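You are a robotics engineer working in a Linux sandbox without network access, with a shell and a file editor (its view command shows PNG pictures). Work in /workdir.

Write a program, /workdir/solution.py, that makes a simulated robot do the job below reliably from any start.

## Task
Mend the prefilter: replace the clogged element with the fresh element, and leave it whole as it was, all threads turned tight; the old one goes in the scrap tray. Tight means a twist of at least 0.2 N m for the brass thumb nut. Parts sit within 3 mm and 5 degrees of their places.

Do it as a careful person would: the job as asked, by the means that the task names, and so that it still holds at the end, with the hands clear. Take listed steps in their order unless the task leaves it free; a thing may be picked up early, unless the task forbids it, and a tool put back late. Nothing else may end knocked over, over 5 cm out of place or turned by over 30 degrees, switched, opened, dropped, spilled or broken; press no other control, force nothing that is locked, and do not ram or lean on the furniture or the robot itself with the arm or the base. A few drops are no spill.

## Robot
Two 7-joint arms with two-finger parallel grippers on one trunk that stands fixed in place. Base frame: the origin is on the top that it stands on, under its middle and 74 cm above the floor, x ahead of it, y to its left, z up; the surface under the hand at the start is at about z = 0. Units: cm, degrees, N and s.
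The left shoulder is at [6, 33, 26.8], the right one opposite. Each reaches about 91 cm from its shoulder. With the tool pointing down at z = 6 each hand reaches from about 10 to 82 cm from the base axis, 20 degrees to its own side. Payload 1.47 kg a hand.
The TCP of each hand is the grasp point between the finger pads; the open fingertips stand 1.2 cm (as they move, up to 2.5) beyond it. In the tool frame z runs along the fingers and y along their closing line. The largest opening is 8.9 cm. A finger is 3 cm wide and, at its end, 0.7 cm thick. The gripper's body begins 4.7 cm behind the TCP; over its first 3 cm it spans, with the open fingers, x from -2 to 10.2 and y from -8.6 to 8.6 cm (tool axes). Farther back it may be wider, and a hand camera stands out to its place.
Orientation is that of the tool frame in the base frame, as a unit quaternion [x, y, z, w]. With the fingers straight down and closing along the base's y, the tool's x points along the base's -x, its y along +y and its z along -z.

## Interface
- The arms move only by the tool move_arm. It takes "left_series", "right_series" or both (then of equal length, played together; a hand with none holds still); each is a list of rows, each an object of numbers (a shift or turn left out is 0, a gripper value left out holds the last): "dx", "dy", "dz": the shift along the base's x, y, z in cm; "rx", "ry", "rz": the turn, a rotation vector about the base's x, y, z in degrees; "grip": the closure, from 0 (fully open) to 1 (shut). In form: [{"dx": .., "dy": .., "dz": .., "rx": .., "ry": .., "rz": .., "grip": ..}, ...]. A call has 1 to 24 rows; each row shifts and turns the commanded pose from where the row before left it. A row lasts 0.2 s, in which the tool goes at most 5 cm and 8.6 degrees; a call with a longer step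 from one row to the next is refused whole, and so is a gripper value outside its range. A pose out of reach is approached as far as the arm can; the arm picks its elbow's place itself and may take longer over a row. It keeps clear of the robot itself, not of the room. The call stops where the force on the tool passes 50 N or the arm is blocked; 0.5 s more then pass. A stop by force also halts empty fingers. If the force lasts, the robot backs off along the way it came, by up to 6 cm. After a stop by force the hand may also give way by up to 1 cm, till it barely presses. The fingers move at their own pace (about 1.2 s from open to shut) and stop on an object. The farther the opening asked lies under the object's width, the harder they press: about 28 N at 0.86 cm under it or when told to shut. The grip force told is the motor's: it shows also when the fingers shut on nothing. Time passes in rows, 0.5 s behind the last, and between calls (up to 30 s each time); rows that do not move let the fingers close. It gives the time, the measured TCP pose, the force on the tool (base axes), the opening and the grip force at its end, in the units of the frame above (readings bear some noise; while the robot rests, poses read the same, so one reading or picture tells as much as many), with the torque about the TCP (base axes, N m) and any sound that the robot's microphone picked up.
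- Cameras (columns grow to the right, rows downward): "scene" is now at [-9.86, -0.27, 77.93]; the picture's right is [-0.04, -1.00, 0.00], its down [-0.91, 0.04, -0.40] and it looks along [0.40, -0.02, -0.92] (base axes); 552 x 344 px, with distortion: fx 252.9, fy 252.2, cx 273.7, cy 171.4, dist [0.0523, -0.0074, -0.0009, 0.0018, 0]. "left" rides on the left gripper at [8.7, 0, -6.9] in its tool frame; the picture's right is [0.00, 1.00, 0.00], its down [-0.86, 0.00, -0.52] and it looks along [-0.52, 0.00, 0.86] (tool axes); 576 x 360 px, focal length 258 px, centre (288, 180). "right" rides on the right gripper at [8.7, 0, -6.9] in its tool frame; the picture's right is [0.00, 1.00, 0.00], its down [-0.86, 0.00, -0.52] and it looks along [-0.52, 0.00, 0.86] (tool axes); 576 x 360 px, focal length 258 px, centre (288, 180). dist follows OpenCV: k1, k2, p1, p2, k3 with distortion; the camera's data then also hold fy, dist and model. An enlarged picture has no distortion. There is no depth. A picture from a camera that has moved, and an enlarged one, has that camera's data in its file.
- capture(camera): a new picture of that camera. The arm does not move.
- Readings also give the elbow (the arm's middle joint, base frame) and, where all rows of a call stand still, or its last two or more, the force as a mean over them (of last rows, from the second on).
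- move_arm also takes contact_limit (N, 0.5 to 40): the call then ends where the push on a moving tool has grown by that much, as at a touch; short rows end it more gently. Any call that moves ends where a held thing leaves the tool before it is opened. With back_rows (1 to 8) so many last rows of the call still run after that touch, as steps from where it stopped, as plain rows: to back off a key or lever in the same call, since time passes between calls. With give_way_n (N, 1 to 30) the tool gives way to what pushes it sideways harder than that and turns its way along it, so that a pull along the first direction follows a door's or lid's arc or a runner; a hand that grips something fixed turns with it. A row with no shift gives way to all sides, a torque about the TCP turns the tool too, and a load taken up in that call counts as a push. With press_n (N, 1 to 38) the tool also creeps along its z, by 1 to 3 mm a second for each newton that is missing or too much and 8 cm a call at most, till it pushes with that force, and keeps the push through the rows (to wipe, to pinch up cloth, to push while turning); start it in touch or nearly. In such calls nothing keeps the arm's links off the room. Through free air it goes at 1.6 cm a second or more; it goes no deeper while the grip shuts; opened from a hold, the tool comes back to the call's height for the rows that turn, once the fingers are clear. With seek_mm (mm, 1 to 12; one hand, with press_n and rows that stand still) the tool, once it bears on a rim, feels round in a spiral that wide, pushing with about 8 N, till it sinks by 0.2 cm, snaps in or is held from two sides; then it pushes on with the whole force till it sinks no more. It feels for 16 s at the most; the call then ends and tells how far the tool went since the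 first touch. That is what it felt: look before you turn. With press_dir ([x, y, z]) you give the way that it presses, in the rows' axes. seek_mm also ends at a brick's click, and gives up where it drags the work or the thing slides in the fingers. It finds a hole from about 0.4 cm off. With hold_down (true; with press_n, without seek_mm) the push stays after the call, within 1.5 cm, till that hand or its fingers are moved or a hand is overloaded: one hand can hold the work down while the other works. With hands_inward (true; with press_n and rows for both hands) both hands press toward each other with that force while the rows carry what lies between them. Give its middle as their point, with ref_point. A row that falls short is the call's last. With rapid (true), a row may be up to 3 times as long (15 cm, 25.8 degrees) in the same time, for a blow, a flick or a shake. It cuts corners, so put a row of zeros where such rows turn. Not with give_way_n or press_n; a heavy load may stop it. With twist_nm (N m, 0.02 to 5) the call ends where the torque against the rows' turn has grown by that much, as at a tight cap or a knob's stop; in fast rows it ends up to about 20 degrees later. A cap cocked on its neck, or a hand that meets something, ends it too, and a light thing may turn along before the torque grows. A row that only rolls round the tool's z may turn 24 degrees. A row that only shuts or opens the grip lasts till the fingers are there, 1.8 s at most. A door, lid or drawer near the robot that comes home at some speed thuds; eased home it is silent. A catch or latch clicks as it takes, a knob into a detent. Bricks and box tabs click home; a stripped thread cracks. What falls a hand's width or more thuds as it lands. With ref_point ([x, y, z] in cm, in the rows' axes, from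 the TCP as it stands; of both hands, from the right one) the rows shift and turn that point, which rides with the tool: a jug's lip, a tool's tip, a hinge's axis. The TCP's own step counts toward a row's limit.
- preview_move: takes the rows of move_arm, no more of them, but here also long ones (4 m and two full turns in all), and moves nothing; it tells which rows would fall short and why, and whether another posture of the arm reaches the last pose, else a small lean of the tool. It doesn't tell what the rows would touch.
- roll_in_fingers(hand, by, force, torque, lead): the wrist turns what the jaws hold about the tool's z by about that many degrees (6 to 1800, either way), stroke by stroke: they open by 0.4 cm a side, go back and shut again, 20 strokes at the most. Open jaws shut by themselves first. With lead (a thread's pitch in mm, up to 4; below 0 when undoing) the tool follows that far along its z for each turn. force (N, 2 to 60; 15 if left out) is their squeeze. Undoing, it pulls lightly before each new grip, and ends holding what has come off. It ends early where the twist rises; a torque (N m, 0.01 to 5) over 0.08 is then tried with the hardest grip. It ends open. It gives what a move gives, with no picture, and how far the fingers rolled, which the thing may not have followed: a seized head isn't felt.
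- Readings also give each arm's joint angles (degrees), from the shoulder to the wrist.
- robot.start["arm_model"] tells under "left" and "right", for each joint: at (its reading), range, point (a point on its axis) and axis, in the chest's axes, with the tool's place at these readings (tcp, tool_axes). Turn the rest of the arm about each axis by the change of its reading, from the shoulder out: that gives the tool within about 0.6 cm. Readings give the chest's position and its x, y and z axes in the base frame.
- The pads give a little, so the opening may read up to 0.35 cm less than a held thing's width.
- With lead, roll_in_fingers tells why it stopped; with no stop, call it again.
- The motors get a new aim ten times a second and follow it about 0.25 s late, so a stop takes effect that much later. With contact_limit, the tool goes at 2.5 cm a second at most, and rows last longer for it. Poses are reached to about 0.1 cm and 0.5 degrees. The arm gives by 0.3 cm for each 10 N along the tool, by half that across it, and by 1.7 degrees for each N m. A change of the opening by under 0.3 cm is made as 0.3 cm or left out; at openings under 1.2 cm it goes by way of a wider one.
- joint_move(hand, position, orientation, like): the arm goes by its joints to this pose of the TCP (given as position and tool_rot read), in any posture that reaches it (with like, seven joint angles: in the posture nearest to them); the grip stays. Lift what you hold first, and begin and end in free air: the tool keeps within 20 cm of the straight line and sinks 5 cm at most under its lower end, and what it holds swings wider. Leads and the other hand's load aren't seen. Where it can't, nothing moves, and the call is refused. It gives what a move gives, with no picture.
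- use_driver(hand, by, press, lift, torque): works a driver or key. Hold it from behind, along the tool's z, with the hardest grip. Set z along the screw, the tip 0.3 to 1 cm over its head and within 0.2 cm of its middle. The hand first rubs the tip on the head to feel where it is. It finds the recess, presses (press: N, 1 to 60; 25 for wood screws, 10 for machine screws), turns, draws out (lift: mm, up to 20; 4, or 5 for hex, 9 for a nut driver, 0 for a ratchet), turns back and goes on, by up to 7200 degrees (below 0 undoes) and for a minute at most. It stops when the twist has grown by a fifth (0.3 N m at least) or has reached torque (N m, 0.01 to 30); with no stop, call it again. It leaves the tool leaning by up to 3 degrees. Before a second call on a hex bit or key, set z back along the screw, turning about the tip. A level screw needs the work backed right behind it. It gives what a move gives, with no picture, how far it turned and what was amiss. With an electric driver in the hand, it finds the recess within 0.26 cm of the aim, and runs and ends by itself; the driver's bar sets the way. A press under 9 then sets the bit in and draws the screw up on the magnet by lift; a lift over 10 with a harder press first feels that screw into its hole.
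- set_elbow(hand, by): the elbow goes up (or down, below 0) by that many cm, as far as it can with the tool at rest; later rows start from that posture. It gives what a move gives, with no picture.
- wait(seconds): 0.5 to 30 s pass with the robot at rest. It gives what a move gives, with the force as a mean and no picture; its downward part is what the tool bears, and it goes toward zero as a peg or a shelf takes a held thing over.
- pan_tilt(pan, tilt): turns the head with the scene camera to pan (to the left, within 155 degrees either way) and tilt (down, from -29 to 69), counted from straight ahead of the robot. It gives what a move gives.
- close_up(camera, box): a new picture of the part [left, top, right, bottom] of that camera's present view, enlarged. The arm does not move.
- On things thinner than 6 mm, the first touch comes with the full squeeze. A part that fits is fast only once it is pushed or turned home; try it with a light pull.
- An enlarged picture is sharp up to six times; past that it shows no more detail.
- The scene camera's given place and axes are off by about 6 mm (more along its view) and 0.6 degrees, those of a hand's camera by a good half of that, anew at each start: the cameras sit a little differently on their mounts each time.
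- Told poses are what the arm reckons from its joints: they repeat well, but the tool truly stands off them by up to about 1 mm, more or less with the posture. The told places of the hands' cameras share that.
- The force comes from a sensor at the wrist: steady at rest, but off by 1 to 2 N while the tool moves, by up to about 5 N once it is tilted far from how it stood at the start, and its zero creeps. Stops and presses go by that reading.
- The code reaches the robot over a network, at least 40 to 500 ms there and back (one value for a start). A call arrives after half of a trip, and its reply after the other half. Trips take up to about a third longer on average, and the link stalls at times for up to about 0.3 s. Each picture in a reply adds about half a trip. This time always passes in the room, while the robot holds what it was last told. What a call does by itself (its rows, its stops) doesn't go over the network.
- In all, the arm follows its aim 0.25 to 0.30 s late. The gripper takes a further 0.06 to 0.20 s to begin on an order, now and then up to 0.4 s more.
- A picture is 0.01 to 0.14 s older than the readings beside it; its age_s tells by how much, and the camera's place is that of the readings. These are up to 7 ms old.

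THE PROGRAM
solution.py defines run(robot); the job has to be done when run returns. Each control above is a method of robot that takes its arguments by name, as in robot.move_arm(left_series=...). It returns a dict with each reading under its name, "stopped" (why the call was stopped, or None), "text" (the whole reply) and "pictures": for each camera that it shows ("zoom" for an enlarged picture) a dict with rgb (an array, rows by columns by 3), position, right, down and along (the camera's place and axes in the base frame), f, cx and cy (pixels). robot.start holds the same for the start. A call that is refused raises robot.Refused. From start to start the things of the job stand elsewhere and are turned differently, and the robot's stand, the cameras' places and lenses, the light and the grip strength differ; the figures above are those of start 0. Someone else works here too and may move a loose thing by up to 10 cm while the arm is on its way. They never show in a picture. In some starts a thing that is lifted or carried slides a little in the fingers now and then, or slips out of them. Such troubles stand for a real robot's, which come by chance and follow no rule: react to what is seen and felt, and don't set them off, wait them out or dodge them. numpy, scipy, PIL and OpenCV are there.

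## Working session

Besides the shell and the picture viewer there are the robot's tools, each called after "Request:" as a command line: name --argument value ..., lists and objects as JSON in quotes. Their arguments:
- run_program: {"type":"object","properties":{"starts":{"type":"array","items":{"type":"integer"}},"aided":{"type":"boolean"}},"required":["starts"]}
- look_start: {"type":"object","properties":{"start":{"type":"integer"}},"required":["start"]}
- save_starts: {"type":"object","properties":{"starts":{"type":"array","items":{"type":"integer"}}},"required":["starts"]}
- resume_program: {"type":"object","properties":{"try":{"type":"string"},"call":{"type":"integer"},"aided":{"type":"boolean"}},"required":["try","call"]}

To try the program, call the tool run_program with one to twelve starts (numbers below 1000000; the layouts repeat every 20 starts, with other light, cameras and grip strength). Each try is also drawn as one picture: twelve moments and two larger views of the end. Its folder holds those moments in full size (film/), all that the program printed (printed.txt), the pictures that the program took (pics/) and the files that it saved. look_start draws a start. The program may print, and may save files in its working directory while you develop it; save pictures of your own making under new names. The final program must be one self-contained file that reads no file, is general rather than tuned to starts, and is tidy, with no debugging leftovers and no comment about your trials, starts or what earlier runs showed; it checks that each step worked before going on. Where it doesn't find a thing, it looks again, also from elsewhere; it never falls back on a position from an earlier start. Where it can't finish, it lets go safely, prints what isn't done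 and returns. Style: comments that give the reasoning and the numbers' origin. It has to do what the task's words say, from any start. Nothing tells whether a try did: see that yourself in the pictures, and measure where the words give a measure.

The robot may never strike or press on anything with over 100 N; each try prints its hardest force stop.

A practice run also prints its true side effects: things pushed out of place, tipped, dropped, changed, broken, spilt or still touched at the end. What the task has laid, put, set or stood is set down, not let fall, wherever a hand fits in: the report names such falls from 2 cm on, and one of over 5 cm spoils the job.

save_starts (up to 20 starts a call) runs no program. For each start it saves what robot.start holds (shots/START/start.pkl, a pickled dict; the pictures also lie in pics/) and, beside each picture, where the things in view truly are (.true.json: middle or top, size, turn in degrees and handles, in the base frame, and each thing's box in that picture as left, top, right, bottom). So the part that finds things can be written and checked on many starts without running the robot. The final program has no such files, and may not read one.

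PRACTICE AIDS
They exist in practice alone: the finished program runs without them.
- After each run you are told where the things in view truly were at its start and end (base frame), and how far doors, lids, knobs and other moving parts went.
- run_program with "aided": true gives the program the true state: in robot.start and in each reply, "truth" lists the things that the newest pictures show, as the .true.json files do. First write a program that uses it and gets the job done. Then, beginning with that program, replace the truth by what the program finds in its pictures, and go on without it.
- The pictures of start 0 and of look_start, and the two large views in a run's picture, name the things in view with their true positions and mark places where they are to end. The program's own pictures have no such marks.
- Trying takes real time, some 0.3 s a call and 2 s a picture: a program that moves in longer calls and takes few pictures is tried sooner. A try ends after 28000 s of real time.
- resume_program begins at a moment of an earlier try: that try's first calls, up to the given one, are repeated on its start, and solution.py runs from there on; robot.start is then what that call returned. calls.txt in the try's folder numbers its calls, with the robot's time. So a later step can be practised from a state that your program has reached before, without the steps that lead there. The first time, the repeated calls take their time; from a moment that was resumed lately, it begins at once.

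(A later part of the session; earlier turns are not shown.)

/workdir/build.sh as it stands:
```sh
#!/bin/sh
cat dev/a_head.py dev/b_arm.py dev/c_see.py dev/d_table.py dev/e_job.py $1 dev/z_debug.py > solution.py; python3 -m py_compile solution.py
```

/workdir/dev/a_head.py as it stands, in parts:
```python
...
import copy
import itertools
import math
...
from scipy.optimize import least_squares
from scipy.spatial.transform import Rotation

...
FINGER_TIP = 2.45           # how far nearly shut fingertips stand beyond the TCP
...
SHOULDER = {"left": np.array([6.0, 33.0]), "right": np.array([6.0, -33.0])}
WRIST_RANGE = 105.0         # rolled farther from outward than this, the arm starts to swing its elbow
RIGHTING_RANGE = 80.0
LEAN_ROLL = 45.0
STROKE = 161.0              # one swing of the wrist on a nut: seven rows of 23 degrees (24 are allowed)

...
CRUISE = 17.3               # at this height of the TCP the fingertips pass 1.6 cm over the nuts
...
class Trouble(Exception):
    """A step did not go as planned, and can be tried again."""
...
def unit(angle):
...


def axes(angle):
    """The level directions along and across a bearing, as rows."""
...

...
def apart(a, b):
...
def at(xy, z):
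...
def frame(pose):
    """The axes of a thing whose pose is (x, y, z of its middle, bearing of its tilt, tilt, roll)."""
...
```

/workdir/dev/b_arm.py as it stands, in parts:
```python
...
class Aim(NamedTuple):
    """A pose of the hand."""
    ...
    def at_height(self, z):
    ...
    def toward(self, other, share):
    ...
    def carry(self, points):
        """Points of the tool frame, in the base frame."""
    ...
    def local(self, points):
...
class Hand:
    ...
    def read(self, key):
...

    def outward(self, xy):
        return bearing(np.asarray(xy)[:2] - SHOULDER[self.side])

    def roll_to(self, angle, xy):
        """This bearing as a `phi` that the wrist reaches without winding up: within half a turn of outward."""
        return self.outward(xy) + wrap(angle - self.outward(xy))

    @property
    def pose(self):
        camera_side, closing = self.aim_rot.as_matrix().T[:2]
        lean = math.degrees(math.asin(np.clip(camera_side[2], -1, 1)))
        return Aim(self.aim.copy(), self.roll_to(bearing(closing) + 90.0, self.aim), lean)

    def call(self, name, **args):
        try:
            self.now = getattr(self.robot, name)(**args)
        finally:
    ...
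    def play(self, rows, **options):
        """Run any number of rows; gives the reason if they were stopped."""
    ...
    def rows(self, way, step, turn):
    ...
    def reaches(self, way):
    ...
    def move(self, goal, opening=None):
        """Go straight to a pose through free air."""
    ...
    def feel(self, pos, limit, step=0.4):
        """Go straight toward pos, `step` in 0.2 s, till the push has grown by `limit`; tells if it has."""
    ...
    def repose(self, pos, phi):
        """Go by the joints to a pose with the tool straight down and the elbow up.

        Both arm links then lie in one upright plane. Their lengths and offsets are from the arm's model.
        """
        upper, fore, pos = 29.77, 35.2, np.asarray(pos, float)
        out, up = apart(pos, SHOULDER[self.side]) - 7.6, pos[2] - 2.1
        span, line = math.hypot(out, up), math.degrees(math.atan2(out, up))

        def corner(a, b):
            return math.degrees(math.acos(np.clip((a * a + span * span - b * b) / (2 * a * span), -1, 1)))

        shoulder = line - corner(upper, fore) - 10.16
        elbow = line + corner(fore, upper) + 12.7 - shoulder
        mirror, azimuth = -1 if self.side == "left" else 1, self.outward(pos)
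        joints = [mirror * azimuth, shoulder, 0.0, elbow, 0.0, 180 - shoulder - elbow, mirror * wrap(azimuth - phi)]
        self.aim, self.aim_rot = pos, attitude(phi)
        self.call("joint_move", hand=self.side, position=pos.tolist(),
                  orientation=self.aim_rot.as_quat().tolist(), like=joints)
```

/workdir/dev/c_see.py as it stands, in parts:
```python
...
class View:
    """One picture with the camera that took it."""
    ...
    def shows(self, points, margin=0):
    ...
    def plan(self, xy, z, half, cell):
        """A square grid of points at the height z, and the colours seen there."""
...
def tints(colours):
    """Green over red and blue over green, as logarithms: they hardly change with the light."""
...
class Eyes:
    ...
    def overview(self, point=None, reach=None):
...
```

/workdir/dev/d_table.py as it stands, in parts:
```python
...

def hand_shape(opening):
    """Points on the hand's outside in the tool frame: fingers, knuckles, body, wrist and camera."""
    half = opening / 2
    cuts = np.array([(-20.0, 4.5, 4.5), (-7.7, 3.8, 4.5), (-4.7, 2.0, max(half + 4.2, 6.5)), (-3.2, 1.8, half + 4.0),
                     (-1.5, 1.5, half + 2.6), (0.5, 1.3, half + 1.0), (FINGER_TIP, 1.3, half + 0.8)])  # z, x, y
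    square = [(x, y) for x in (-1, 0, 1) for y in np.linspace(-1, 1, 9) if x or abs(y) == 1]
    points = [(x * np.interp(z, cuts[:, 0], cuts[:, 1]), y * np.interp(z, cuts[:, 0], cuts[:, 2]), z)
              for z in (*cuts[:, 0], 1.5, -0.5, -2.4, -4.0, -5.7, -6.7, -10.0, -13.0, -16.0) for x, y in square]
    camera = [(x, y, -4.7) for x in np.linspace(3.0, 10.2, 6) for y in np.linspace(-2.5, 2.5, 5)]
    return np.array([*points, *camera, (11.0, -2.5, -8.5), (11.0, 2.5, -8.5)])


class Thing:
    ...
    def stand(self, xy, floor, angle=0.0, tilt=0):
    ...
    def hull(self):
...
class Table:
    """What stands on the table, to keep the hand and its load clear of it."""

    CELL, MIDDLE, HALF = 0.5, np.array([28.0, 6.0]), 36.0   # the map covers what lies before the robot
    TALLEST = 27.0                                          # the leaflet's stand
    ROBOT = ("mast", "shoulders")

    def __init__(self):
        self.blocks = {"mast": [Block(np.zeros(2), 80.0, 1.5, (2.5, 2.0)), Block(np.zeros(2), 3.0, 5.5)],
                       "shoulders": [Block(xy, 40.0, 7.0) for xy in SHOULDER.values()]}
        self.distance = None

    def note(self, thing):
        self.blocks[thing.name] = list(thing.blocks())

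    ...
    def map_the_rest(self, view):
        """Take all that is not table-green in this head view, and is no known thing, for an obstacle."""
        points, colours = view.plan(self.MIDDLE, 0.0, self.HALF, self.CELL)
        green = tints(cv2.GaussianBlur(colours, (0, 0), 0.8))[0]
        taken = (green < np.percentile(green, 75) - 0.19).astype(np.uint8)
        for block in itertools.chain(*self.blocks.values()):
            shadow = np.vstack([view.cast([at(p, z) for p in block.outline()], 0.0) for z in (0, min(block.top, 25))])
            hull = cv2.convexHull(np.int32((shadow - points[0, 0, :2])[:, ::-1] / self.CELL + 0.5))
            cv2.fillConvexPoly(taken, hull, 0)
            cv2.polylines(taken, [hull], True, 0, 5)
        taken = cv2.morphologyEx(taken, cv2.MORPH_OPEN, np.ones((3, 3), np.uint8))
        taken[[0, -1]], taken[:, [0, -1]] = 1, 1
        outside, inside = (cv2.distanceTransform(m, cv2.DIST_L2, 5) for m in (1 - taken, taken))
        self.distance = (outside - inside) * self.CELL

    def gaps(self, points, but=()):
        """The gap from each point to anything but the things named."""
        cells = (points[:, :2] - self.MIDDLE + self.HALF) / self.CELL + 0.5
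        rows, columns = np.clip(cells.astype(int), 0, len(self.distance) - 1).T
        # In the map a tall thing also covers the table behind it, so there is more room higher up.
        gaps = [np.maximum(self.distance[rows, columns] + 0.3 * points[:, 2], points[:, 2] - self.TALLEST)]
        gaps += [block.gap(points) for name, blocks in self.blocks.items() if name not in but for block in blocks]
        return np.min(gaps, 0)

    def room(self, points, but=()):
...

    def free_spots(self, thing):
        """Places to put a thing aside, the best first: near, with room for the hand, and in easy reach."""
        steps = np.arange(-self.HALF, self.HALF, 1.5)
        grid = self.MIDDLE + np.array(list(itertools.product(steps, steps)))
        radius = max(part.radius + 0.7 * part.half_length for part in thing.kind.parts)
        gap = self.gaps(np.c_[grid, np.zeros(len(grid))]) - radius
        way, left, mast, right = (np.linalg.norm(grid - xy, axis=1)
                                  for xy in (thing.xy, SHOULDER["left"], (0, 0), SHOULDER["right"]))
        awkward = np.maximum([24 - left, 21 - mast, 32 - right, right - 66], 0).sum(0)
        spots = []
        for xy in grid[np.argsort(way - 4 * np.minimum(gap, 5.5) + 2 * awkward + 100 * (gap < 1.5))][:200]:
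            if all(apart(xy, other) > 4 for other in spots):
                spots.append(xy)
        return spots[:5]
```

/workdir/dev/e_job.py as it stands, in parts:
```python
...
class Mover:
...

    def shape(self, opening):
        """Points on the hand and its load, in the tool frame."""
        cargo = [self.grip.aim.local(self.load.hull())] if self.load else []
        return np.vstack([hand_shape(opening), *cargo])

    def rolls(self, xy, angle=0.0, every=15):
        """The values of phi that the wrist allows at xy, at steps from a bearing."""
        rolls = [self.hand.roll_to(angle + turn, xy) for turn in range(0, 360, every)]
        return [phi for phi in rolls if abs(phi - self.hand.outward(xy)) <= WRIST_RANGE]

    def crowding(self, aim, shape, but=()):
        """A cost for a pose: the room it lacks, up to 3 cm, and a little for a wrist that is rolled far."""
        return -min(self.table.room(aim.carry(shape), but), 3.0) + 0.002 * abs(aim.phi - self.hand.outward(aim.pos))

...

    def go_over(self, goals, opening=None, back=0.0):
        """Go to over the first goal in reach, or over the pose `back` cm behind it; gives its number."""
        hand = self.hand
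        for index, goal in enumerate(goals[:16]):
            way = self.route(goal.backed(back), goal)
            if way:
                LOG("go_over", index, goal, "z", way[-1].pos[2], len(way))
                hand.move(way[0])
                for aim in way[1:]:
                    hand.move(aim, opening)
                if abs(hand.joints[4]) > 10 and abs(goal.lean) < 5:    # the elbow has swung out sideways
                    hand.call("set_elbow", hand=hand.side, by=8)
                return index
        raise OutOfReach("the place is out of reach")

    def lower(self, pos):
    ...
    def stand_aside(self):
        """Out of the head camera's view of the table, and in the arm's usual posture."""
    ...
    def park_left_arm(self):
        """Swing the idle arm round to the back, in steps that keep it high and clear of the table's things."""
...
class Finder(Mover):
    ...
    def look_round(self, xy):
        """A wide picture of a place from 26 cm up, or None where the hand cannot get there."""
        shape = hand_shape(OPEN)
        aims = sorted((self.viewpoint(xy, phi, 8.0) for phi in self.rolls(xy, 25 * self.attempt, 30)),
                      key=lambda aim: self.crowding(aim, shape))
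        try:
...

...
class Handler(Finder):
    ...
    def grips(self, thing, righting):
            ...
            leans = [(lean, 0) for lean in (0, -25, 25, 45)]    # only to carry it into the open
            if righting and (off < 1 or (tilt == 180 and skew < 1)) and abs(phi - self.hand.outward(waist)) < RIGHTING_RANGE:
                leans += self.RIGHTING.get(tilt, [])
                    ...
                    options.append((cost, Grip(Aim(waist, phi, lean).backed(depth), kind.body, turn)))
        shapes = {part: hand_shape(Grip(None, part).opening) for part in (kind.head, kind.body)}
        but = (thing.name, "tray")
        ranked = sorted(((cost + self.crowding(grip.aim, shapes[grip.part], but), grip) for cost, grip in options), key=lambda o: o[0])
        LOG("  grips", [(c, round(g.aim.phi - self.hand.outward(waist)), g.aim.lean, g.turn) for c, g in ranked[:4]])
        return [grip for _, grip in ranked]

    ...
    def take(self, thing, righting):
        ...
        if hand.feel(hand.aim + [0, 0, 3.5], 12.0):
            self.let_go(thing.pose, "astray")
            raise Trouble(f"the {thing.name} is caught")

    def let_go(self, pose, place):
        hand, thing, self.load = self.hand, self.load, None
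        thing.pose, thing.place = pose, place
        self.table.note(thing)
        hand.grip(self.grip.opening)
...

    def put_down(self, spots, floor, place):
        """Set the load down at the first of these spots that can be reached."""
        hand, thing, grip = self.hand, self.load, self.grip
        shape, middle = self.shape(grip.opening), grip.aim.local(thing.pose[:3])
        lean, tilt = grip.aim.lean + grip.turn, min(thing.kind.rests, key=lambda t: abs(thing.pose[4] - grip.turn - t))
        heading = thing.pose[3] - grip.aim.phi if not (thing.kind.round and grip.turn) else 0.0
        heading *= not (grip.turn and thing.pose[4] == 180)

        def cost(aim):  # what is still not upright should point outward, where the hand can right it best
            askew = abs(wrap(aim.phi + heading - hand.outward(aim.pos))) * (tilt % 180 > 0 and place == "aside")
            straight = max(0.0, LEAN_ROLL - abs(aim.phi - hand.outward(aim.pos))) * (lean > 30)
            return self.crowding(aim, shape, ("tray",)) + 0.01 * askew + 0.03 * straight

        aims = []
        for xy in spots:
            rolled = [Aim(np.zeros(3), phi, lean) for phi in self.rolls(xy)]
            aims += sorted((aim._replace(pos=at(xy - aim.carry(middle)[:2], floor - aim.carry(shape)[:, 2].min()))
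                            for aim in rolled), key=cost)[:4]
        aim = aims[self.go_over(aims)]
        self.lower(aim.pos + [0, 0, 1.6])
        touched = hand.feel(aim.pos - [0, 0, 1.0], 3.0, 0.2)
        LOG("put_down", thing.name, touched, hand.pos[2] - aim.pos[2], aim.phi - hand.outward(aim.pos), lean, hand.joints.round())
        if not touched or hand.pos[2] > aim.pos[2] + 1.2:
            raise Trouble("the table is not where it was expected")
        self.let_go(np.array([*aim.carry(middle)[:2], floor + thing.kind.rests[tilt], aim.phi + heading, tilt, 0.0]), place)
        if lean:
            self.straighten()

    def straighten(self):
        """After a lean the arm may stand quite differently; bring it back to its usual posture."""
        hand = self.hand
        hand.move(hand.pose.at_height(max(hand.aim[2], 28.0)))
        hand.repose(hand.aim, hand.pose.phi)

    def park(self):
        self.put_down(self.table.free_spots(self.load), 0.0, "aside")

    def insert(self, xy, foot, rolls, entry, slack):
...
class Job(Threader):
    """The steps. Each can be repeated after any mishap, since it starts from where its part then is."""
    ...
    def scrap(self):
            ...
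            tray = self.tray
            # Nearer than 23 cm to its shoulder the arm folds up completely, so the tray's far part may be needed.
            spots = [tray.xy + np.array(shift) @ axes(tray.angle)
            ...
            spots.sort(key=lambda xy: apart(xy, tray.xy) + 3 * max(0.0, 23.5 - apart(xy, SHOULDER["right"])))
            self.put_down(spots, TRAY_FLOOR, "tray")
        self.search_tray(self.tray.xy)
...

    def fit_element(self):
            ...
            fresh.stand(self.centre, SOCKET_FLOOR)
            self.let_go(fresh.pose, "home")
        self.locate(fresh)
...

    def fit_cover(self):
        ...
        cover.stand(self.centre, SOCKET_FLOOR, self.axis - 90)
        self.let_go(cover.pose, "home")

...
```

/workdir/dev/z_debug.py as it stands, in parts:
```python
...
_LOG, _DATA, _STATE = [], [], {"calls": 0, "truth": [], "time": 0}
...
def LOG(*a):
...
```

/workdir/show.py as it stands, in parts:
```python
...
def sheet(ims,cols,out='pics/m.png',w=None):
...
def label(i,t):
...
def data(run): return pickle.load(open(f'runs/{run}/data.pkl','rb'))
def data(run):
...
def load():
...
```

Request:
run_program --starts '[0]' --aided true

```text
start 0: the program ran to its end; ended at 28 s after 12 calls; force stops 0; side effects: none; picture: runs/023_start0/film.png
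truly, at the start (base frame, cm): fresh element middle [31.3, 3.0, 2.5], turned 113.0 degrees; filter cover middle [26.5, 10.2, 7.7], turned -135.0 degrees; brass thumb nut middle [29.9, 13.6, 12.3], turned -135.0 degrees; brass thumb nut middle [23.1, 6.9, 12.3], turned -135.0 degrees; clogged element middle [26.5, 10.2, 6.5], turned -135.0 degrees; scrap top [17.3, -11.7, 0.4], turned -135.0 degrees; leaflet middle [65.2, 19.3, 13.3], turned -156.0 degrees; scrap tray middle [17.3, -11.7, 1.1], turned -135.0 degrees
truly, at the end (base frame, cm): fresh element middle [31.3, 3.0, 2.5], turned 113.0 degrees; filter cover middle [26.5, 10.2, 7.7], turned -135.0 degrees; brass thumb nut middle [29.9, 13.6, 12.3], turned -135.0 degrees; brass thumb nut middle [23.1, 6.9, 12.3], turned -135.0 degrees; clogged element middle [26.5, 10.2, 6.5], turned -135.0 degrees; scrap top [17.3, -11.7, 0.4], turned -135.0 degrees; scrap tray middle [17.3, -11.7, 1.1], turned -135.0 degrees
e "solution.py", line 1468, in run
    LOG("LEAN FAIL", xy, lean, d, ok, e, h.joints.round()); J.straighten()
                                                            ~~~~~~~~~~~~^^
  File "solution.py", line 1170, in straighten
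    hand.move(hand.pose.at_height(max(hand.aim[2], 28.0)))
    ~~~~~~~~~^^^^^^^^^^^^^^^^^^^^^^^^^^^^^^^^^^^^^^^^^^^^^
  File "solution.py", line 287, in move
    raise Trouble(self.now["stopped"] or "a pose is out of reach")
<run_path>.Trouble: a pose is out of reach
```

```bash
cd /workdir && cut -c1-400 runs/023_start0/log.txt; cat runs/023_start0/calls.txt | cut -c1-200; wc -l solution.py
```

```text
  10   22.3    ? preview right hand would fall short: row 4, 5, 6 (row 4: the arm would meet the other arm; short by 0.8 cm and 10.0 degrees; no clear posture reaches the last pose from here; it does with the tool turned by [
  11   26.4    ! move_arm right hand out of reach, approached as far as the arm can: row 14 (row 14: the arm would meet the other arm; short by 0.6 cm and 7
  11   26.4 LEAN FAIL [20.00 22.00] 57 -80 False a pose is out of reach [94.00 20.00 -0.00 105.00 -57.00 69.00 119.00]
  12   27.5    ! move_arm right hand out of reach, approached as far as the arm can: row 1 (row 1: the arm would meet the other arm; short by 1.4 cm and 0.0
  12   27.5    h.move(aim.at_height(20)); h.move(aim) /     ~~~~~~^^^^^^^^^^^^^^^^^^^ /   File "solution.py", line 287, in move /     raise Trouble(self.now["stopped"] or "a pose is out of reach") / <run_path>.Trouble: a pose is out of reach /  / During handling of the above exception, another exception occurred: /  / Traceback (most recent call last): /   File "solution.py", line 1517, in run /  
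1 3.1 s move_arm
2 6.7 s joint_move
3 8.9 s joint_move
4 13.6 s move_arm
5 14.9 s joint_move
6 16.4 s pan_tilt
7 16.7 s capture
8 20.8 s move_arm
9 22.3 s joint_move
10 22.7 s preview_move
11 26.4 s move_arm
12 27.5 s move_arm
1521 solution.py
```

```bash
cd /workdir && cat > dev/p3.py <<'EOF'


def run(robot):
    J = Job(robot); h = J.hand
    J.park_left_arm(); J.stand_aside(); robot.pan_tilt(pan=8, tilt=62); J.table.map_the_rest(J.eyes.overview())
    J.table.distance[:] = 50
    for xy in ((32, 24), (38, -6), (20, 22)):
        xy = np.array(xy, float); out = h.outward(xy)
        for lean in (57, -33):
            for d in (-80, -45, -20, 0, 20, 45, 80):
                h.move(Aim(at(xy, 28), out)); h.repose(h.aim, out)
                aim = Aim(at(xy, 17), out + d, lean)
                try:
                    ok = h.reaches([aim.at_height(20), aim.at_height(4)])
                    if not ok: LOG("LEAN NO", xy, lean, d); continue
                    t0 = _STATE["time"]
                    h.move(aim.at_height(20)); h.move(aim)
                    LOG("LEAN", xy, lean, d, ok, h.joints.round().astype(int).tolist(), np.array(h.now["right_elbow"]), h.force, _STATE["time"] - t0)
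                    J.straighten()
                except (Trouble, robot.Refused) as e:
                    LOG("LEAN FAIL", xy, lean, d, ok, e, h.joints.round()); J.straighten()
EOF
./build.sh dev/p3.py
```

```text
(no output)
```

Request:
run_program --starts '[0]' --aided true

```text
start 0: the program ran to its end; ended at 191 s after 114 calls; force stops 0; side effects: pressed on wall side with the arm or base; picture: runs/024_start0/film.png
truly, at the start (base frame, cm): fresh element middle [31.3, 3.0, 2.5], turned 113.0 degrees; filter cover middle [26.5, 10.2, 7.7], turned -135.0 degrees; brass thumb nut middle [29.9, 13.6, 12.3], turned -135.0 degrees; brass thumb nut middle [23.1, 6.9, 12.3], turned -135.0 degrees; clogged element middle [26.5, 10.2, 6.5], turned -135.0 degrees; scrap top [17.3, -11.7, 0.4], turned -135.0 degrees; leaflet middle [65.2, 19.3, 13.3], turned -156.0 degrees; scrap tray middle [17.3, -11.7, 1.1], turned -135.0 degrees
truly, at the end (base frame, cm): fresh element middle [31.3, 3.0, 2.5], turned 113.0 degrees; filter cover middle [26.5, 10.2, 7.7], turned -135.0 degrees; brass thumb nut middle [29.9, 13.6, 12.3], turned -135.0 degrees; brass thumb nut middle [23.1, 6.9, 12.3], turned -135.0 degrees; clogged element middle [26.5, 10.2, 6.5], turned -135.0 degrees; scrap top [17.3, -11.7, 0.4], turned -135.0 degrees; scrap tray middle [17.3, -11.7, 1.1], turned -135.0 degrees; leaflet middle [65.2, 19.3, 13.3], turned -156.0 degrees
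 e, h.joints.round()); J.straighten()
                                                            ~~~~~~~~~~~~^^
  File "solution.py", line 1170, in straighten
    hand.move(hand.pose.at_height(max(hand.aim[2], 28.0)))
    ~~~~~~~~~^^^^^^^^^^^^^^^^^^^^^^^^^^^^^^^^^^^^^^^^^^^^^
  File "solution.py", line 287, in move
    raise Trouble(self.now["stopped"] or "a pose is out of reach")
<run_path>.Trouble: stopped in row 2 (right hand): the arm was blocked; the commanded pose is now the measured one
```

```bash
cd /workdir && cut -c13-200 runs/024_start0/log.txt
```

```text
   ? preview right hand would fall short: row 4, 5, 6 (row 4: the arm would meet the other arm; short by 0.8 cm and 10.0 degrees; no clear posture reaches the last pose from here; it does 
LEAN NO [32.00 24.00] 57 -80
LEAN [32.00 24.00] 57 -45 True (96 23 -22 113 -79 37 120) [6.41 -16.91 51.80] [-0.60 2.00 0.70] 4.50
LEAN [32.00 24.00] 57 -20 True (102 23 -39 114 -121 9 144) [6.20 -17.39 52.19] [-0.30 2.40 0.40] 4.40
LEAN [32.00 24.00] 57 0 True (68 23 -4 132 -3 -32 3) [12.31 -18.10 51.83] [-0.50 2.90 0.20] 4.20
LEAN [32.00 24.00] 57 20 True (25 25 44 113 124 7 -149) [18.81 -23.10 51.82] [-0.30 2.80 0.10] 4.30
LEAN [32.00 24.00] 57 45 True (32 24 26 113 78 36 -120) [18.49 -22.51 51.70] [-0.20 3.00 0.40] 4.30
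LEAN [32.00 24.00] 57 80 True (31 42 24 84 44 70 -116) [24.69 -19.29 45.39] [-0.10 1.70 0.00] 5.40
LEAN [32.00 24.00] -33 -80 True (54 44 1 66 30 84 62) [20.32 -13.50 44.20] [0.00 0.50 0.30] 4.70
   ? preview right hand would fall short: row 2, 3, 4, 5 (row 2: the arm is stretched; short by 2.1 cm and 15.0 degrees; no clear posture reaches the last pose from here; it does with the 
LEAN NO [32.00 24.00] -33 -45
   ? preview right hand would fall short: row 1, 2, 3, 4 (row 1: the arm is stretched; short by 1.0 cm and 5.0 degrees; no clear posture reaches the last pose from here; it does with the t
LEAN NO [32.00 24.00] -33 -20
   ? preview right hand would fall short: row 1, 2, 3, 4 (row 1: the arm is stretched; short by 1.1 cm and 4.0 degrees; no clear posture reaches the last pose from here; it does with the t
LEAN NO [32.00 24.00] -33 0
   ? preview right hand would fall short: row 1, 2, 3, 4 (row 1: the arm is stretched; short by 1.0 cm and 5.0 degrees; no clear posture reaches the last pose from here; it does with the t
LEAN NO [32.00 24.00] -33 20
   ? preview right hand would fall short: row 2, 3, 4, 5 (row 2: the arm is stretched; short by 2.1 cm and 15.0 degrees; no clear posture reaches the last pose from here; it does with the 
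LEAN NO [32.00 24.00] -33 45
   ? preview right hand would fall short: row 6 (row 6: the arm would meet the other arm; short by 4.5 cm and 0.0 degrees; no clear posture reaches the last pose from here; it does with th
LEAN NO [32.00 24.00] -33 80
LEAN [38.00 -6.00] 57 -80 True (5 16 65 129 -65 87 144) [15.70 -27.31 54.39] [-0.10 -0.90 1.40] 5.30
LEAN [38.00 -6.00] 57 -45 True (-18 -47 74 159 -35 10 101) [-12.01 -21.90 47.69] [0.20 0.20 0.70] 4.30
LEAN [38.00 -6.00] 57 -20 True (46 -19 -3 158 -124 25 140) [3.09 -36.40 56.19] [0.20 1.20 0.90] 4.90
LEAN [38.00 -6.00] 57 0 True (39 -4 1 174 0 -46 0) [8.39 -31.00 56.41] [0.30 1.50 0.60] 3.90
   ! move_arm the right forearm leant on something, up to 192 N | hardest press of base, trunk or arm so far: 189 N | stops so far: 1 | stopped in row 9 (right hand): the arm was blocked (
LEAN FAIL [38.00 -6.00] 57 20 True stopped in row 9 (right hand): the arm was blocked (forearm on something outside); the commanded pose is now the measured one [85.00 -36.00 -50.00 170.00
   ! move_arm the right forearm leant on something, up to 54 N | hardest press of base, trunk or arm so far: 189 N | stops so far: 1
   ! joint_move hardest press of base, trunk or arm so far: 189 N | stops so far: 1
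   ! move_arm hardest press of base, trunk or arm so far: 189 N | stops so far: 1
   ! joint_move hardest press of base, trunk or arm so far: 189 N | stops so far: 1
   ! move_arm the right forearm leant on something, up to 106 N | hardest press of base, trunk or arm so far: 189 N | stops so far: 2 | stopped in row 10 (right hand): the arm was blocked 
LEAN FAIL [38.00 -6.00] 57 45 True stopped in row 10 (right hand): the arm was blocked (forearm on something outside); the commanded pose is now the measured one [78.00 -34.00 -48.00 158.0
   ! move_arm hardest press of base, trunk or arm so far: 189 N | stops so far: 2
   ! joint_move hardest press of base, trunk or arm so far: 189 N | stops so far: 2
   ! move_arm hardest press of base, trunk or arm so far: 189 N | stops so far: 2
   ! joint_move hardest press of base, trunk or arm so far: 189 N | stops so far: 2
   ! move_arm the right wrist leant on something, up to 81 N | hardest press of base, trunk or arm so far: 189 N | stops so far: 3 | stopped in row 14 (right hand): the arm was blocked; th
LEAN FAIL [38.00 -6.00] 57 80 True stopped in row 14 (right hand): the arm was blocked; the commanded pose is now the measured one [71.00 -9.00 -51.00 137.00 51.00 63.00 -122.00]
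   ! move_arm the right wrist leant on something, up to 28 N | hardest press of base, trunk or arm so far: 189 N | stops so far: 4 | stopped in row 2 (right hand): the arm was blocked; the
ed"] or "a pose is out of reach") / <run_path>.Trouble: stopped in row 14 (right hand): the arm was blocked; the commanded pose is now the measured one /  / During handling of the above ex
```

```bash
cd /workdir && cat > t10.py <<'EOF'
from show import *
import glob
g=load(); globals().update(g)
from scipy.spatial import ConvexHull
ims=[]
runs=[r.split('/')[1] for r in sorted(glob.glob('runs/02[02]_*'))][::2]
for run in ['024_start0']+runs[:11]:
    D=pickle.load(open(f'runs/{run}/data.pkl','rb')); p=dict(D[0][1] if run[:3]=='024' else D[0][2])
    if p['rgb'].ndim<3: p['rgb']=cv2.imdecode(p['rgb'],1)[...,::-1]
    v=View(p)
    pts,col=v.plan(Table.MIDDLE,0,64,0.5)
    green=tints(cv2.GaussianBlur(col,(0,0),0.8))[0]
    m=cv2.morphologyEx(((green>v.table_tints[0]-0.15)&v.shows(pts)).astype(np.uint8),cv2.MORPH_OPEN,np.ones((5,5)))
    P=pts[m>0][:,:2]; H=ConvexHull(P)
    im=np.uint8(col).copy(); im[m>0]=im[m>0]*0.7+[0,60,0]
    cv2.polylines(im,[np.int32((P[H.vertices]-pts[0,0,:2])[:,::-1]*2)],True,(255,255,0),1)
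    print(run,(P@[1,-1]).max(),(P@[1,1]).max(),(P@[-1,1]).max(),v.table_tints[0].round(2))
    ims.append(label(im[::-1,::-1],run))
sheet(ims,6)
EOF
python3 t10.py
```

```text
024_start0 71.0 127.5 40.5 0.26
020_start0 71.0 127.5 40.5 0.26
020_start10 73.5 141.5 40.0 0.25
020_start13 71.5 123.5 42.0 0.29
020_start15 72.5 117.5 40.5 0.29
020_start17 74.0 125.0 38.5 0.22
020_start19 74.0 133.5 39.0 0.22
022_start1 72.5 120.5 39.5 0.26
022_start32 71.5 123.5 39.5 0.26
022_start34 73.0 125.0 39.5 0.24
022_start36 73.0 116.0 39.5 0.27
022_start39 73.0 133.0 39.0 0.3
```

View /workdir/pics/m.png

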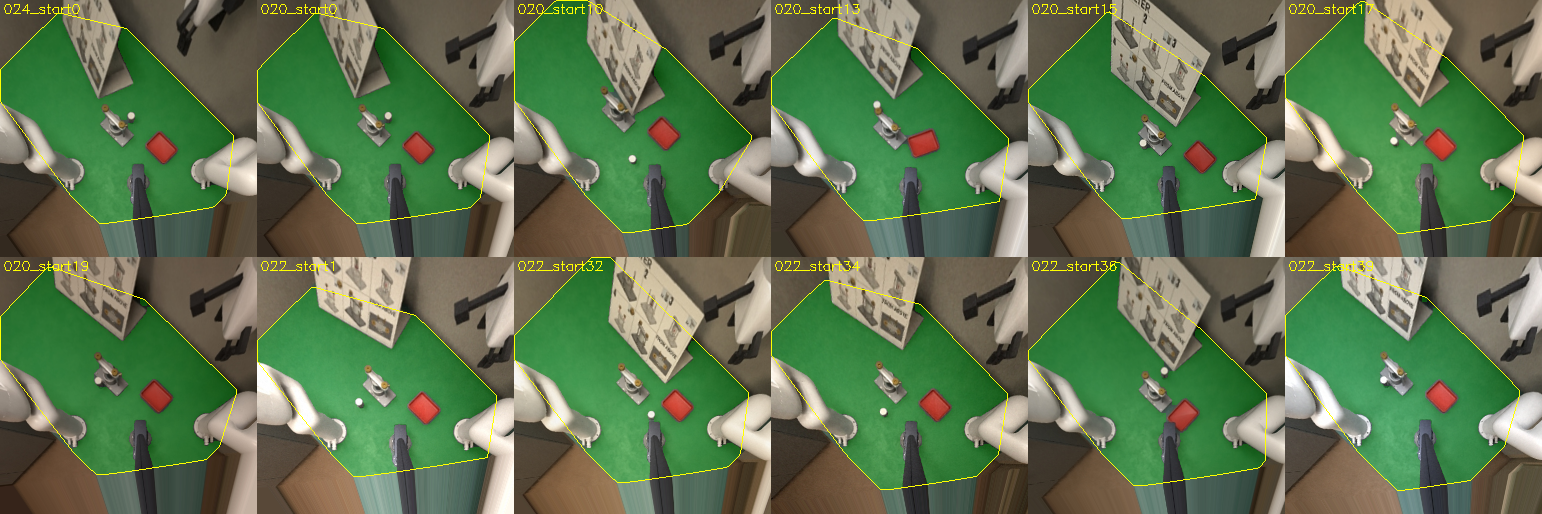

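```bash
cd /workdir && python3 - <<'EOF'
def sub(f,*pairs):
    s=open(f).read()
    for a,b in pairs:
        assert s.count(a)==1,(f,a,s.count(a))
        s=s.replace(a,b)
    open(f,'w').write(s)
sub('dev/a_head.py',('''RIGHTING_RANGE = 80.0
LEAN_ROLL = 45.0
''',''),
('from scipy.spatial.transform','from scipy.spatial import ConvexHull\nfrom scipy.spatial.transform'),
('WRIST_RANGE = 105.0 ','''SHOULDER_HEIGHT = 26.8
WRIST_BACK = 24.7           # the wrist's bend lies this far behind the TCP
WRIST_OFFSET = 7.6          # and this far beside the tool's axis
WRIST_RANGE = 105.0 '''))
sub('dev/b_arm.py',('''apart(pos, SHOULDER[self.side]) - 7.6, pos[2] - 2.1''','''apart(pos, SHOULDER[self.side]) - WRIST_OFFSET, pos[2] + WRIST_BACK - SHOULDER_HEIGHT'''),
('''    @property
    def pose(self):''','''    def cramped(self, aim):
        """Whether the arm would fold up so far that it swings its forearm out sideways, where the wall is.

        Fully folded it spans 14 cm from shoulder to wrist. A lean lowers the wrist and calls for more margin.
        """
        wrist = aim.carry([0, 0, -WRIST_BACK])
        span = math.hypot(apart(wrist, SHOULDER[self.side]) - WRIST_OFFSET, max(wrist[2] - SHOULDER_HEIGHT, 0))
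        return span < 15.5 + 0.13 * max(aim.lean, 0)

    @property
    def pose(self):'''))
sub('dev/d_table.py',('def hand_shape(opening):','def hand_shape(opening, lean=0.0):'),
('''    return np.array([*points, *camera, (11.0, -2.5, -8.5), (11.0, 2.5, -8.5)])''',
'''    wrist = 6.0 if lean < 30 else WRIST_OFFSET + 4.5    # in a far lean its bend may hang low on any side
    points += [(*wrist * unit(turn), -WRIST_BACK) for turn in range(0, 360, 15)]
    return np.array([*points, *camera, (11.0, -2.5, -8.5), (11.0, 2.5, -8.5)])'''),
('''    ROBOT = ("mast", "shoulders")
''',''),
('''        self.distance = None
''','''        self.distance, self.edges = None, None
'''),
('''        """Take all that is not table-green in this head view, and is no known thing, for an obstacle."""
''','''        """Take all that is not table-green in this head view, and is no known thing, for an obstacle."""
        points, colours = view.plan(self.MIDDLE, 0.0, 64.0, self.CELL)
        top = (tints(cv2.GaussianBlur(colours, (0, 0), 0.8))[0] > view.table_tints[0] - 0.15) & view.shows(points)
        labels = cv2.connectedComponents(cv2.morphologyEx(np.uint8(top), cv2.MORPH_OPEN, np.ones((5, 5))))[1]
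        self.edges = ConvexHull(points[labels == np.bincount(labels[labels > 0]).argmax()][:, :2]).equations
'''),
('''    def gaps(self, points, but=()):''','''    def wall_gaps(self, points):
        """A wall may stand at any edge of the table. The edges are seen to about 1.5 cm."""
        return -(points[:, :2] @ self.edges[:, :2].T + self.edges[:, 2]).max(1) - 1.5

    def gaps(self, points, but=()):'''),
('''        return np.min(gaps, 0)''','''        return np.min(gaps if "walls" in but else [*gaps, self.wall_gaps(points)], 0)'''),
)
s=open('dev/d_table.py').read()
i=s.index('    def free_spots')
s=s[:i]+'''    def free_spots(self, thing):
        """Places to put a thing aside, each with a cost: best are near ones with room round them, in easy reach."""
        steps = np.arange(-self.HALF, self.HALF, 1.5)
        grid = self.MIDDLE + np.array(list(itertools.product(steps, steps)))
        radius = max(part.radius + 0.7 * part.half_length for part in thing.kind.parts)
        gap = self.gaps(np.c_[grid, np.zeros(len(grid))]) - radius
        way, left, mast, right = (np.linalg.norm(grid - xy, axis=1)
                                  for xy in (thing.xy, SHOULDER["left"], (0, 0), SHOULDER["right"]))
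        awkward = np.maximum([24 - left, 21 - mast, 32 - right, right - 66], 0).sum(0)
        costs, spots = 0.1 * way - 0.4 * np.minimum(gap, 5.5) + 0.2 * awkward, []
        for k in np.argsort(costs):
            if len(spots) < 60 and gap[k] > 1.5 and all(apart(grid[k], xy) > 2.5 for _, xy in spots):
                spots.append((costs[k], grid[k]))
        return spots

'''
open('dev/d_table.py','w').write(s)
s=open('dev/e_job.py').read()
def block(s,a,b,new):
    i=s.index(a); j=s.index(b,i); return s[:i]+new+s[j:]
s=block(s,'    def shape(self','    def rolls','''    def shape(self, opening, lean):
        """Points on the hand and its load, in the tool frame."""
        cargo = [self.grip.aim.local(self.load.hull())] if self.load else []
        return np.vstack([hand_shape(opening, lean), *cargo])

''')
s=block(s,'    def crowding','    def go_over','''    def strain(self, aim, shape, but=()):
        """A cost for a pose: the room that it lacks of 3 cm, and how near it takes the arm to its limits."""
        hand = self.hand
        stretch = max(0.0, apart(aim.carry([0, 0, -WRIST_BACK]), SHOULDER[hand.side]) - 65.0)
        roll = abs(aim.phi - hand.outward(aim.pos))
        return (max(0.0, 3.0 - self.table.room(aim.carry(shape), but)) + 10.0 * hand.cramped(aim) + 0.3 * stretch
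                + 0.002 * roll + 0.1 * max(0.0, roll - WRIST_RANGE + 5))

    def route(self, entry, goal):
        """Poses that lead up and across to over `entry`, if the arm can follow them and go on to the goal."""
        hand, table, start = self.hand, self.table, self.hand.pose
        shape = self.shape(max(hand.width, 6.6), max(start.lean, goal.lean))
        to_wall = min(1.0, table.wall_gaps(start.carry(shape)).min() - 0.1)
        detour = Aim(at(Table.MIDDLE, 0), hand.outward(Table.MIDDLE))
        for via in ([], [entry._replace(pos=start.pos)], [start._replace(pos=entry.pos)], [detour]):
            way = [start, *via, entry]
            passed = [a.toward(b, share).at_height(0) for a, b in zip(way, way[1:]) for share in np.linspace(0, 1, 16)]
            swept = np.vstack([aim.carry(shape) for aim in passed])
            z = max(CRUISE - FINGER_TIP - swept[:, 2].min(), entry.pos[2])
            while table.room(swept + [0, 0, z], ("mast", "shoulders", "walls")) < 1.0:  # the arm minds the robot itself
                z += 2.0
            way = [start.at_height(max(z, start.pos[2]))] + [aim.at_height(z) for aim in way[1:]]
            if (all(abs(aim.phi - hand.outward(aim.pos)) < WRIST_RANGE + 12 for aim in via)
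                    and not any(hand.cramped(aim) for aim in [goal, *(aim.at_height(z) for aim in passed[1:])])
                    and table.wall_gaps(swept).min() > to_wall and hand.reaches([*way, entry, goal])):
                return way
        return None

''')
s=s.replace('self.crowding','self.strain')
s=block(s,'    def put_down','    def park(self)','''    def put_down(self, spots, floor, place):
        """Set the load down at the spot, and with the roll, for which the costs are least."""
        hand, thing, grip, kind = self.hand, self.load, self.grip, self.load.kind
        lean, tilt = grip.aim.lean + grip.turn, min(kind.rests, key=lambda t: abs(thing.pose[4] - grip.turn - t))
        heading = 0.0 if grip.turn else thing.pose[3] - grip.aim.phi    # of its tilt, from the hand's phi
        shape, middle, empty = self.shape(grip.opening, lean), grip.aim.local(thing.pose[:3]), hand_shape(grip.opening)
        options = []
        for cost, xy in spots:
            for phi in self.rolls(xy, hand.outward(xy)):
                aim = Aim(np.zeros(3), phi, lean)
                aim = aim._replace(pos=at(xy - aim.carry(middle)[:2], floor - aim.carry(shape)[:, 2].min()))
                total, roll = cost + self.strain(aim, shape, ("tray",)), phi - hand.outward(xy)
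                if lean > 30 and abs(roll) > 1:     # near the wrist's dead centre it spins, unless it stays in plane
                    total += (0.3 if abs(roll) > 40 else 1.0) + 0.5 * (roll > 0)
                if tilt and place == "aside":       # it should lie so that the next grip can stand it up
                    total += self.strain(Aim(at(xy, 3.0), hand.roll_to(phi + heading, xy), -33.0), empty)
                options.append((total, aim))
        aims = [aim for _, aim in sorted(options, key=lambda option: option[0])]
        aim = aims[self.go_over(aims)]
        self.lower(aim.pos + [0, 0, 1.6])
        touched = hand.feel(aim.pos - [0, 0, 1.0], 3.0, 0.2)
        LOG("put_down", thing.name, touched, hand.pos[2] - aim.pos[2], aim.phi - hand.outward(aim.pos), lean, hand.joints.round(), min(o[0] for o in options))
        if not touched or hand.pos[2] > aim.pos[2] + 1.2:
            raise Trouble("the table is not where it was expected")
        thing.stand(aim.carry(middle), floor, aim.phi + heading, tilt)
        self.let_go(place)
        if lean:
            self.straighten()

    def straighten(self):
        """After a lean the arm may stand quite differently; bring it back to its usual posture."""
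        hand = self.hand
        hand.feel(at(hand.aim, max(hand.aim[2], 12.0)), 10.0, 2.0)
        hand.play(hand.rows([hand.pose.at_height(max(hand.aim[2], 28.0))], 3.0, 7.5))
        hand.repose(hand.aim, hand.pose.phi)

''')
s=s.replace('''    def let_go(self, pose, place):
        hand, thing, self.load = self.hand, self.load, None
        thing.pose, thing.place = pose, place
''','''    def let_go(self, place):
        hand, thing, self.load = self.hand, self.load, None
        thing.place = place
''').replace('self.let_go(thing.pose, "astray")','self.let_go("astray")').replace('self.let_go(fresh.pose, "home")','self.let_go("home")').replace('self.let_go(cover.pose, "home")','self.let_go("home")')
s=s.replace(' and abs(phi - self.hand.outward(waist)) < RIGHTING_RANGE','')
s=block(s,'        shapes = {part','        LOG("  grips"','''        shape = functools.cache(hand_shape)
        ranked = sorted(((cost + self.strain(grip.aim, shape(grip.opening, grip.aim.lean), (thing.name, "tray")), grip)
                         for cost, grip in options), key=lambda option: option[0])
''')
s=block(s,'            # Nearer than 23 cm','            self.put_down(spots','''            spots = [(0.3 * math.hypot(*shift), tray.xy + np.array(shift) @ axes(tray.angle))
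                     for shift in itertools.product((0, -1.5, 1.5, -3, 3), (0, -1.2, 1.2))]
''')
open('dev/e_job.py','w').write(s)
sub('dev/a_head.py',('import itertools','import functools\nimport itertools'))
EOF
sed -i 's/^def hand_shape(opening, lean=0.0):/@functools.cache\ndef hand_shape(opening, lean=0.0):/' dev/d_table.py
python3 - <<'EOF'
s=open('/workdir/dev/e_job.py').read()
s=s.replace('''        shape = functools.cache(hand_shape)
        ranked = sorted(((cost + self.strain(grip.aim, shape(grip.opening, grip.aim.lean), (thing.name, "tray")), grip)
''','''        but = (thing.name, "tray")
        ranked = sorted(((cost + self.strain(grip.aim, hand_shape(grip.opening, grip.aim.lean), but), grip)
''')
open('/workdir/dev/e_job.py','w').write(s)
EOF
./build.sh; cat > lg.sh <<'EOF'
#!/bin/sh
# lg.sh run-prefix pattern [width]
for d in runs/$1*; do echo "== $d"; grep -E "$2" $d/log.txt | cut -c1-${3:-200}; done
EOF
chmod +x lg.sh
```

```text
(no output)
```

Request:
run_program --starts '[0,3]' --aided true

```text
start 0: the program ran to its end; ended at 1028 s after 508 calls; force stops 0; side effects: none; picture: runs/025_start0/film.png
truly, at the start (base frame, cm): fresh element middle [31.3, 3.0, 2.5], turned 113.0 degrees; filter cover middle [26.5, 10.2, 7.7], turned -135.0 degrees; brass thumb nut middle [29.9, 13.6, 12.3], turned -135.0 degrees; brass thumb nut middle [23.1, 6.9, 12.3], turned -135.0 degrees; clogged element middle [26.5, 10.2, 6.5], turned -135.0 degrees; scrap top [17.3, -11.7, 0.4], turned -135.0 degrees; leaflet middle [65.2, 19.3, 13.3], turned -156.0 degrees; scrap tray middle [17.3, -11.7, 1.1], turned -135.0 degrees
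truly, at the end (base frame, cm): fresh element middle [26.5, 10.3, 6.5], turned -140.0 degrees; filter cover middle [26.5, 10.2, 7.7], turned -136.0 degrees; brass thumb nut middle [29.9, 13.6, 12.3], turned -109.0 degrees; brass thumb nut middle [23.1, 6.9, 12.3], turned -3.0 degrees; clogged element middle [17.5, -11.4, 2.9], turned -57.0 degrees; scrap top [17.3, -11.6, 0.4], turned -135.0 degrees; scrap tray middle [17.3, -11.6, 1.1], turned -135.0 degrees
Trying again: the fingers missed the first nut
The filter is mended.

start 3: the program ran to its end; ended at 877 s after 488 calls; force stops 0; side effects: none; picture: runs/025_start3/film.png
truly, at the start (base frame, cm): fresh element middle [32.2, 0.4, 2.5], turned -172.0 degrees; filter cover middle [26.5, 10.2, 7.7], turned -135.0 degrees; brass thumb nut middle [29.9, 13.6, 12.3], turned -135.0 degrees; brass thumb nut middle [23.1, 6.9, 12.3], turned -135.0 degrees; clogged element middle [26.5, 10.2, 6.5], turned -135.0 degrees; scrap top [17.3, -11.7, 0.4], turned -135.0 degrees; leaflet middle [55.4, 2.8, 13.3], turned -135.0 degrees; scrap tray middle [17.3, -11.7, 1.1], turned -135.0 degrees
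truly, at the end (base frame, cm): fresh element middle [26.5, 10.2, 6.5], turned 147.0 degrees; filter cover middle [26.4, 10.3, 7.7], turned -135.0 degrees; brass thumb nut middle [29.9, 13.6, 12.3], turned -80.0 degrees; brass thumb nut middle [23.1, 6.9, 12.3], turned -51.0 degrees; clogged element middle [17.6, -11.4, 2.9], turned -58.0 degrees; scrap top [17.3, -11.7, 0.4], turned -135.0 degrees; scrap tray middle [17.3, -11.7, 1.1], turned -135.0 degrees
Trying again: the cover is no longer where it was seen
Trying again: the fingers missed the cover
The filter is mended.
```

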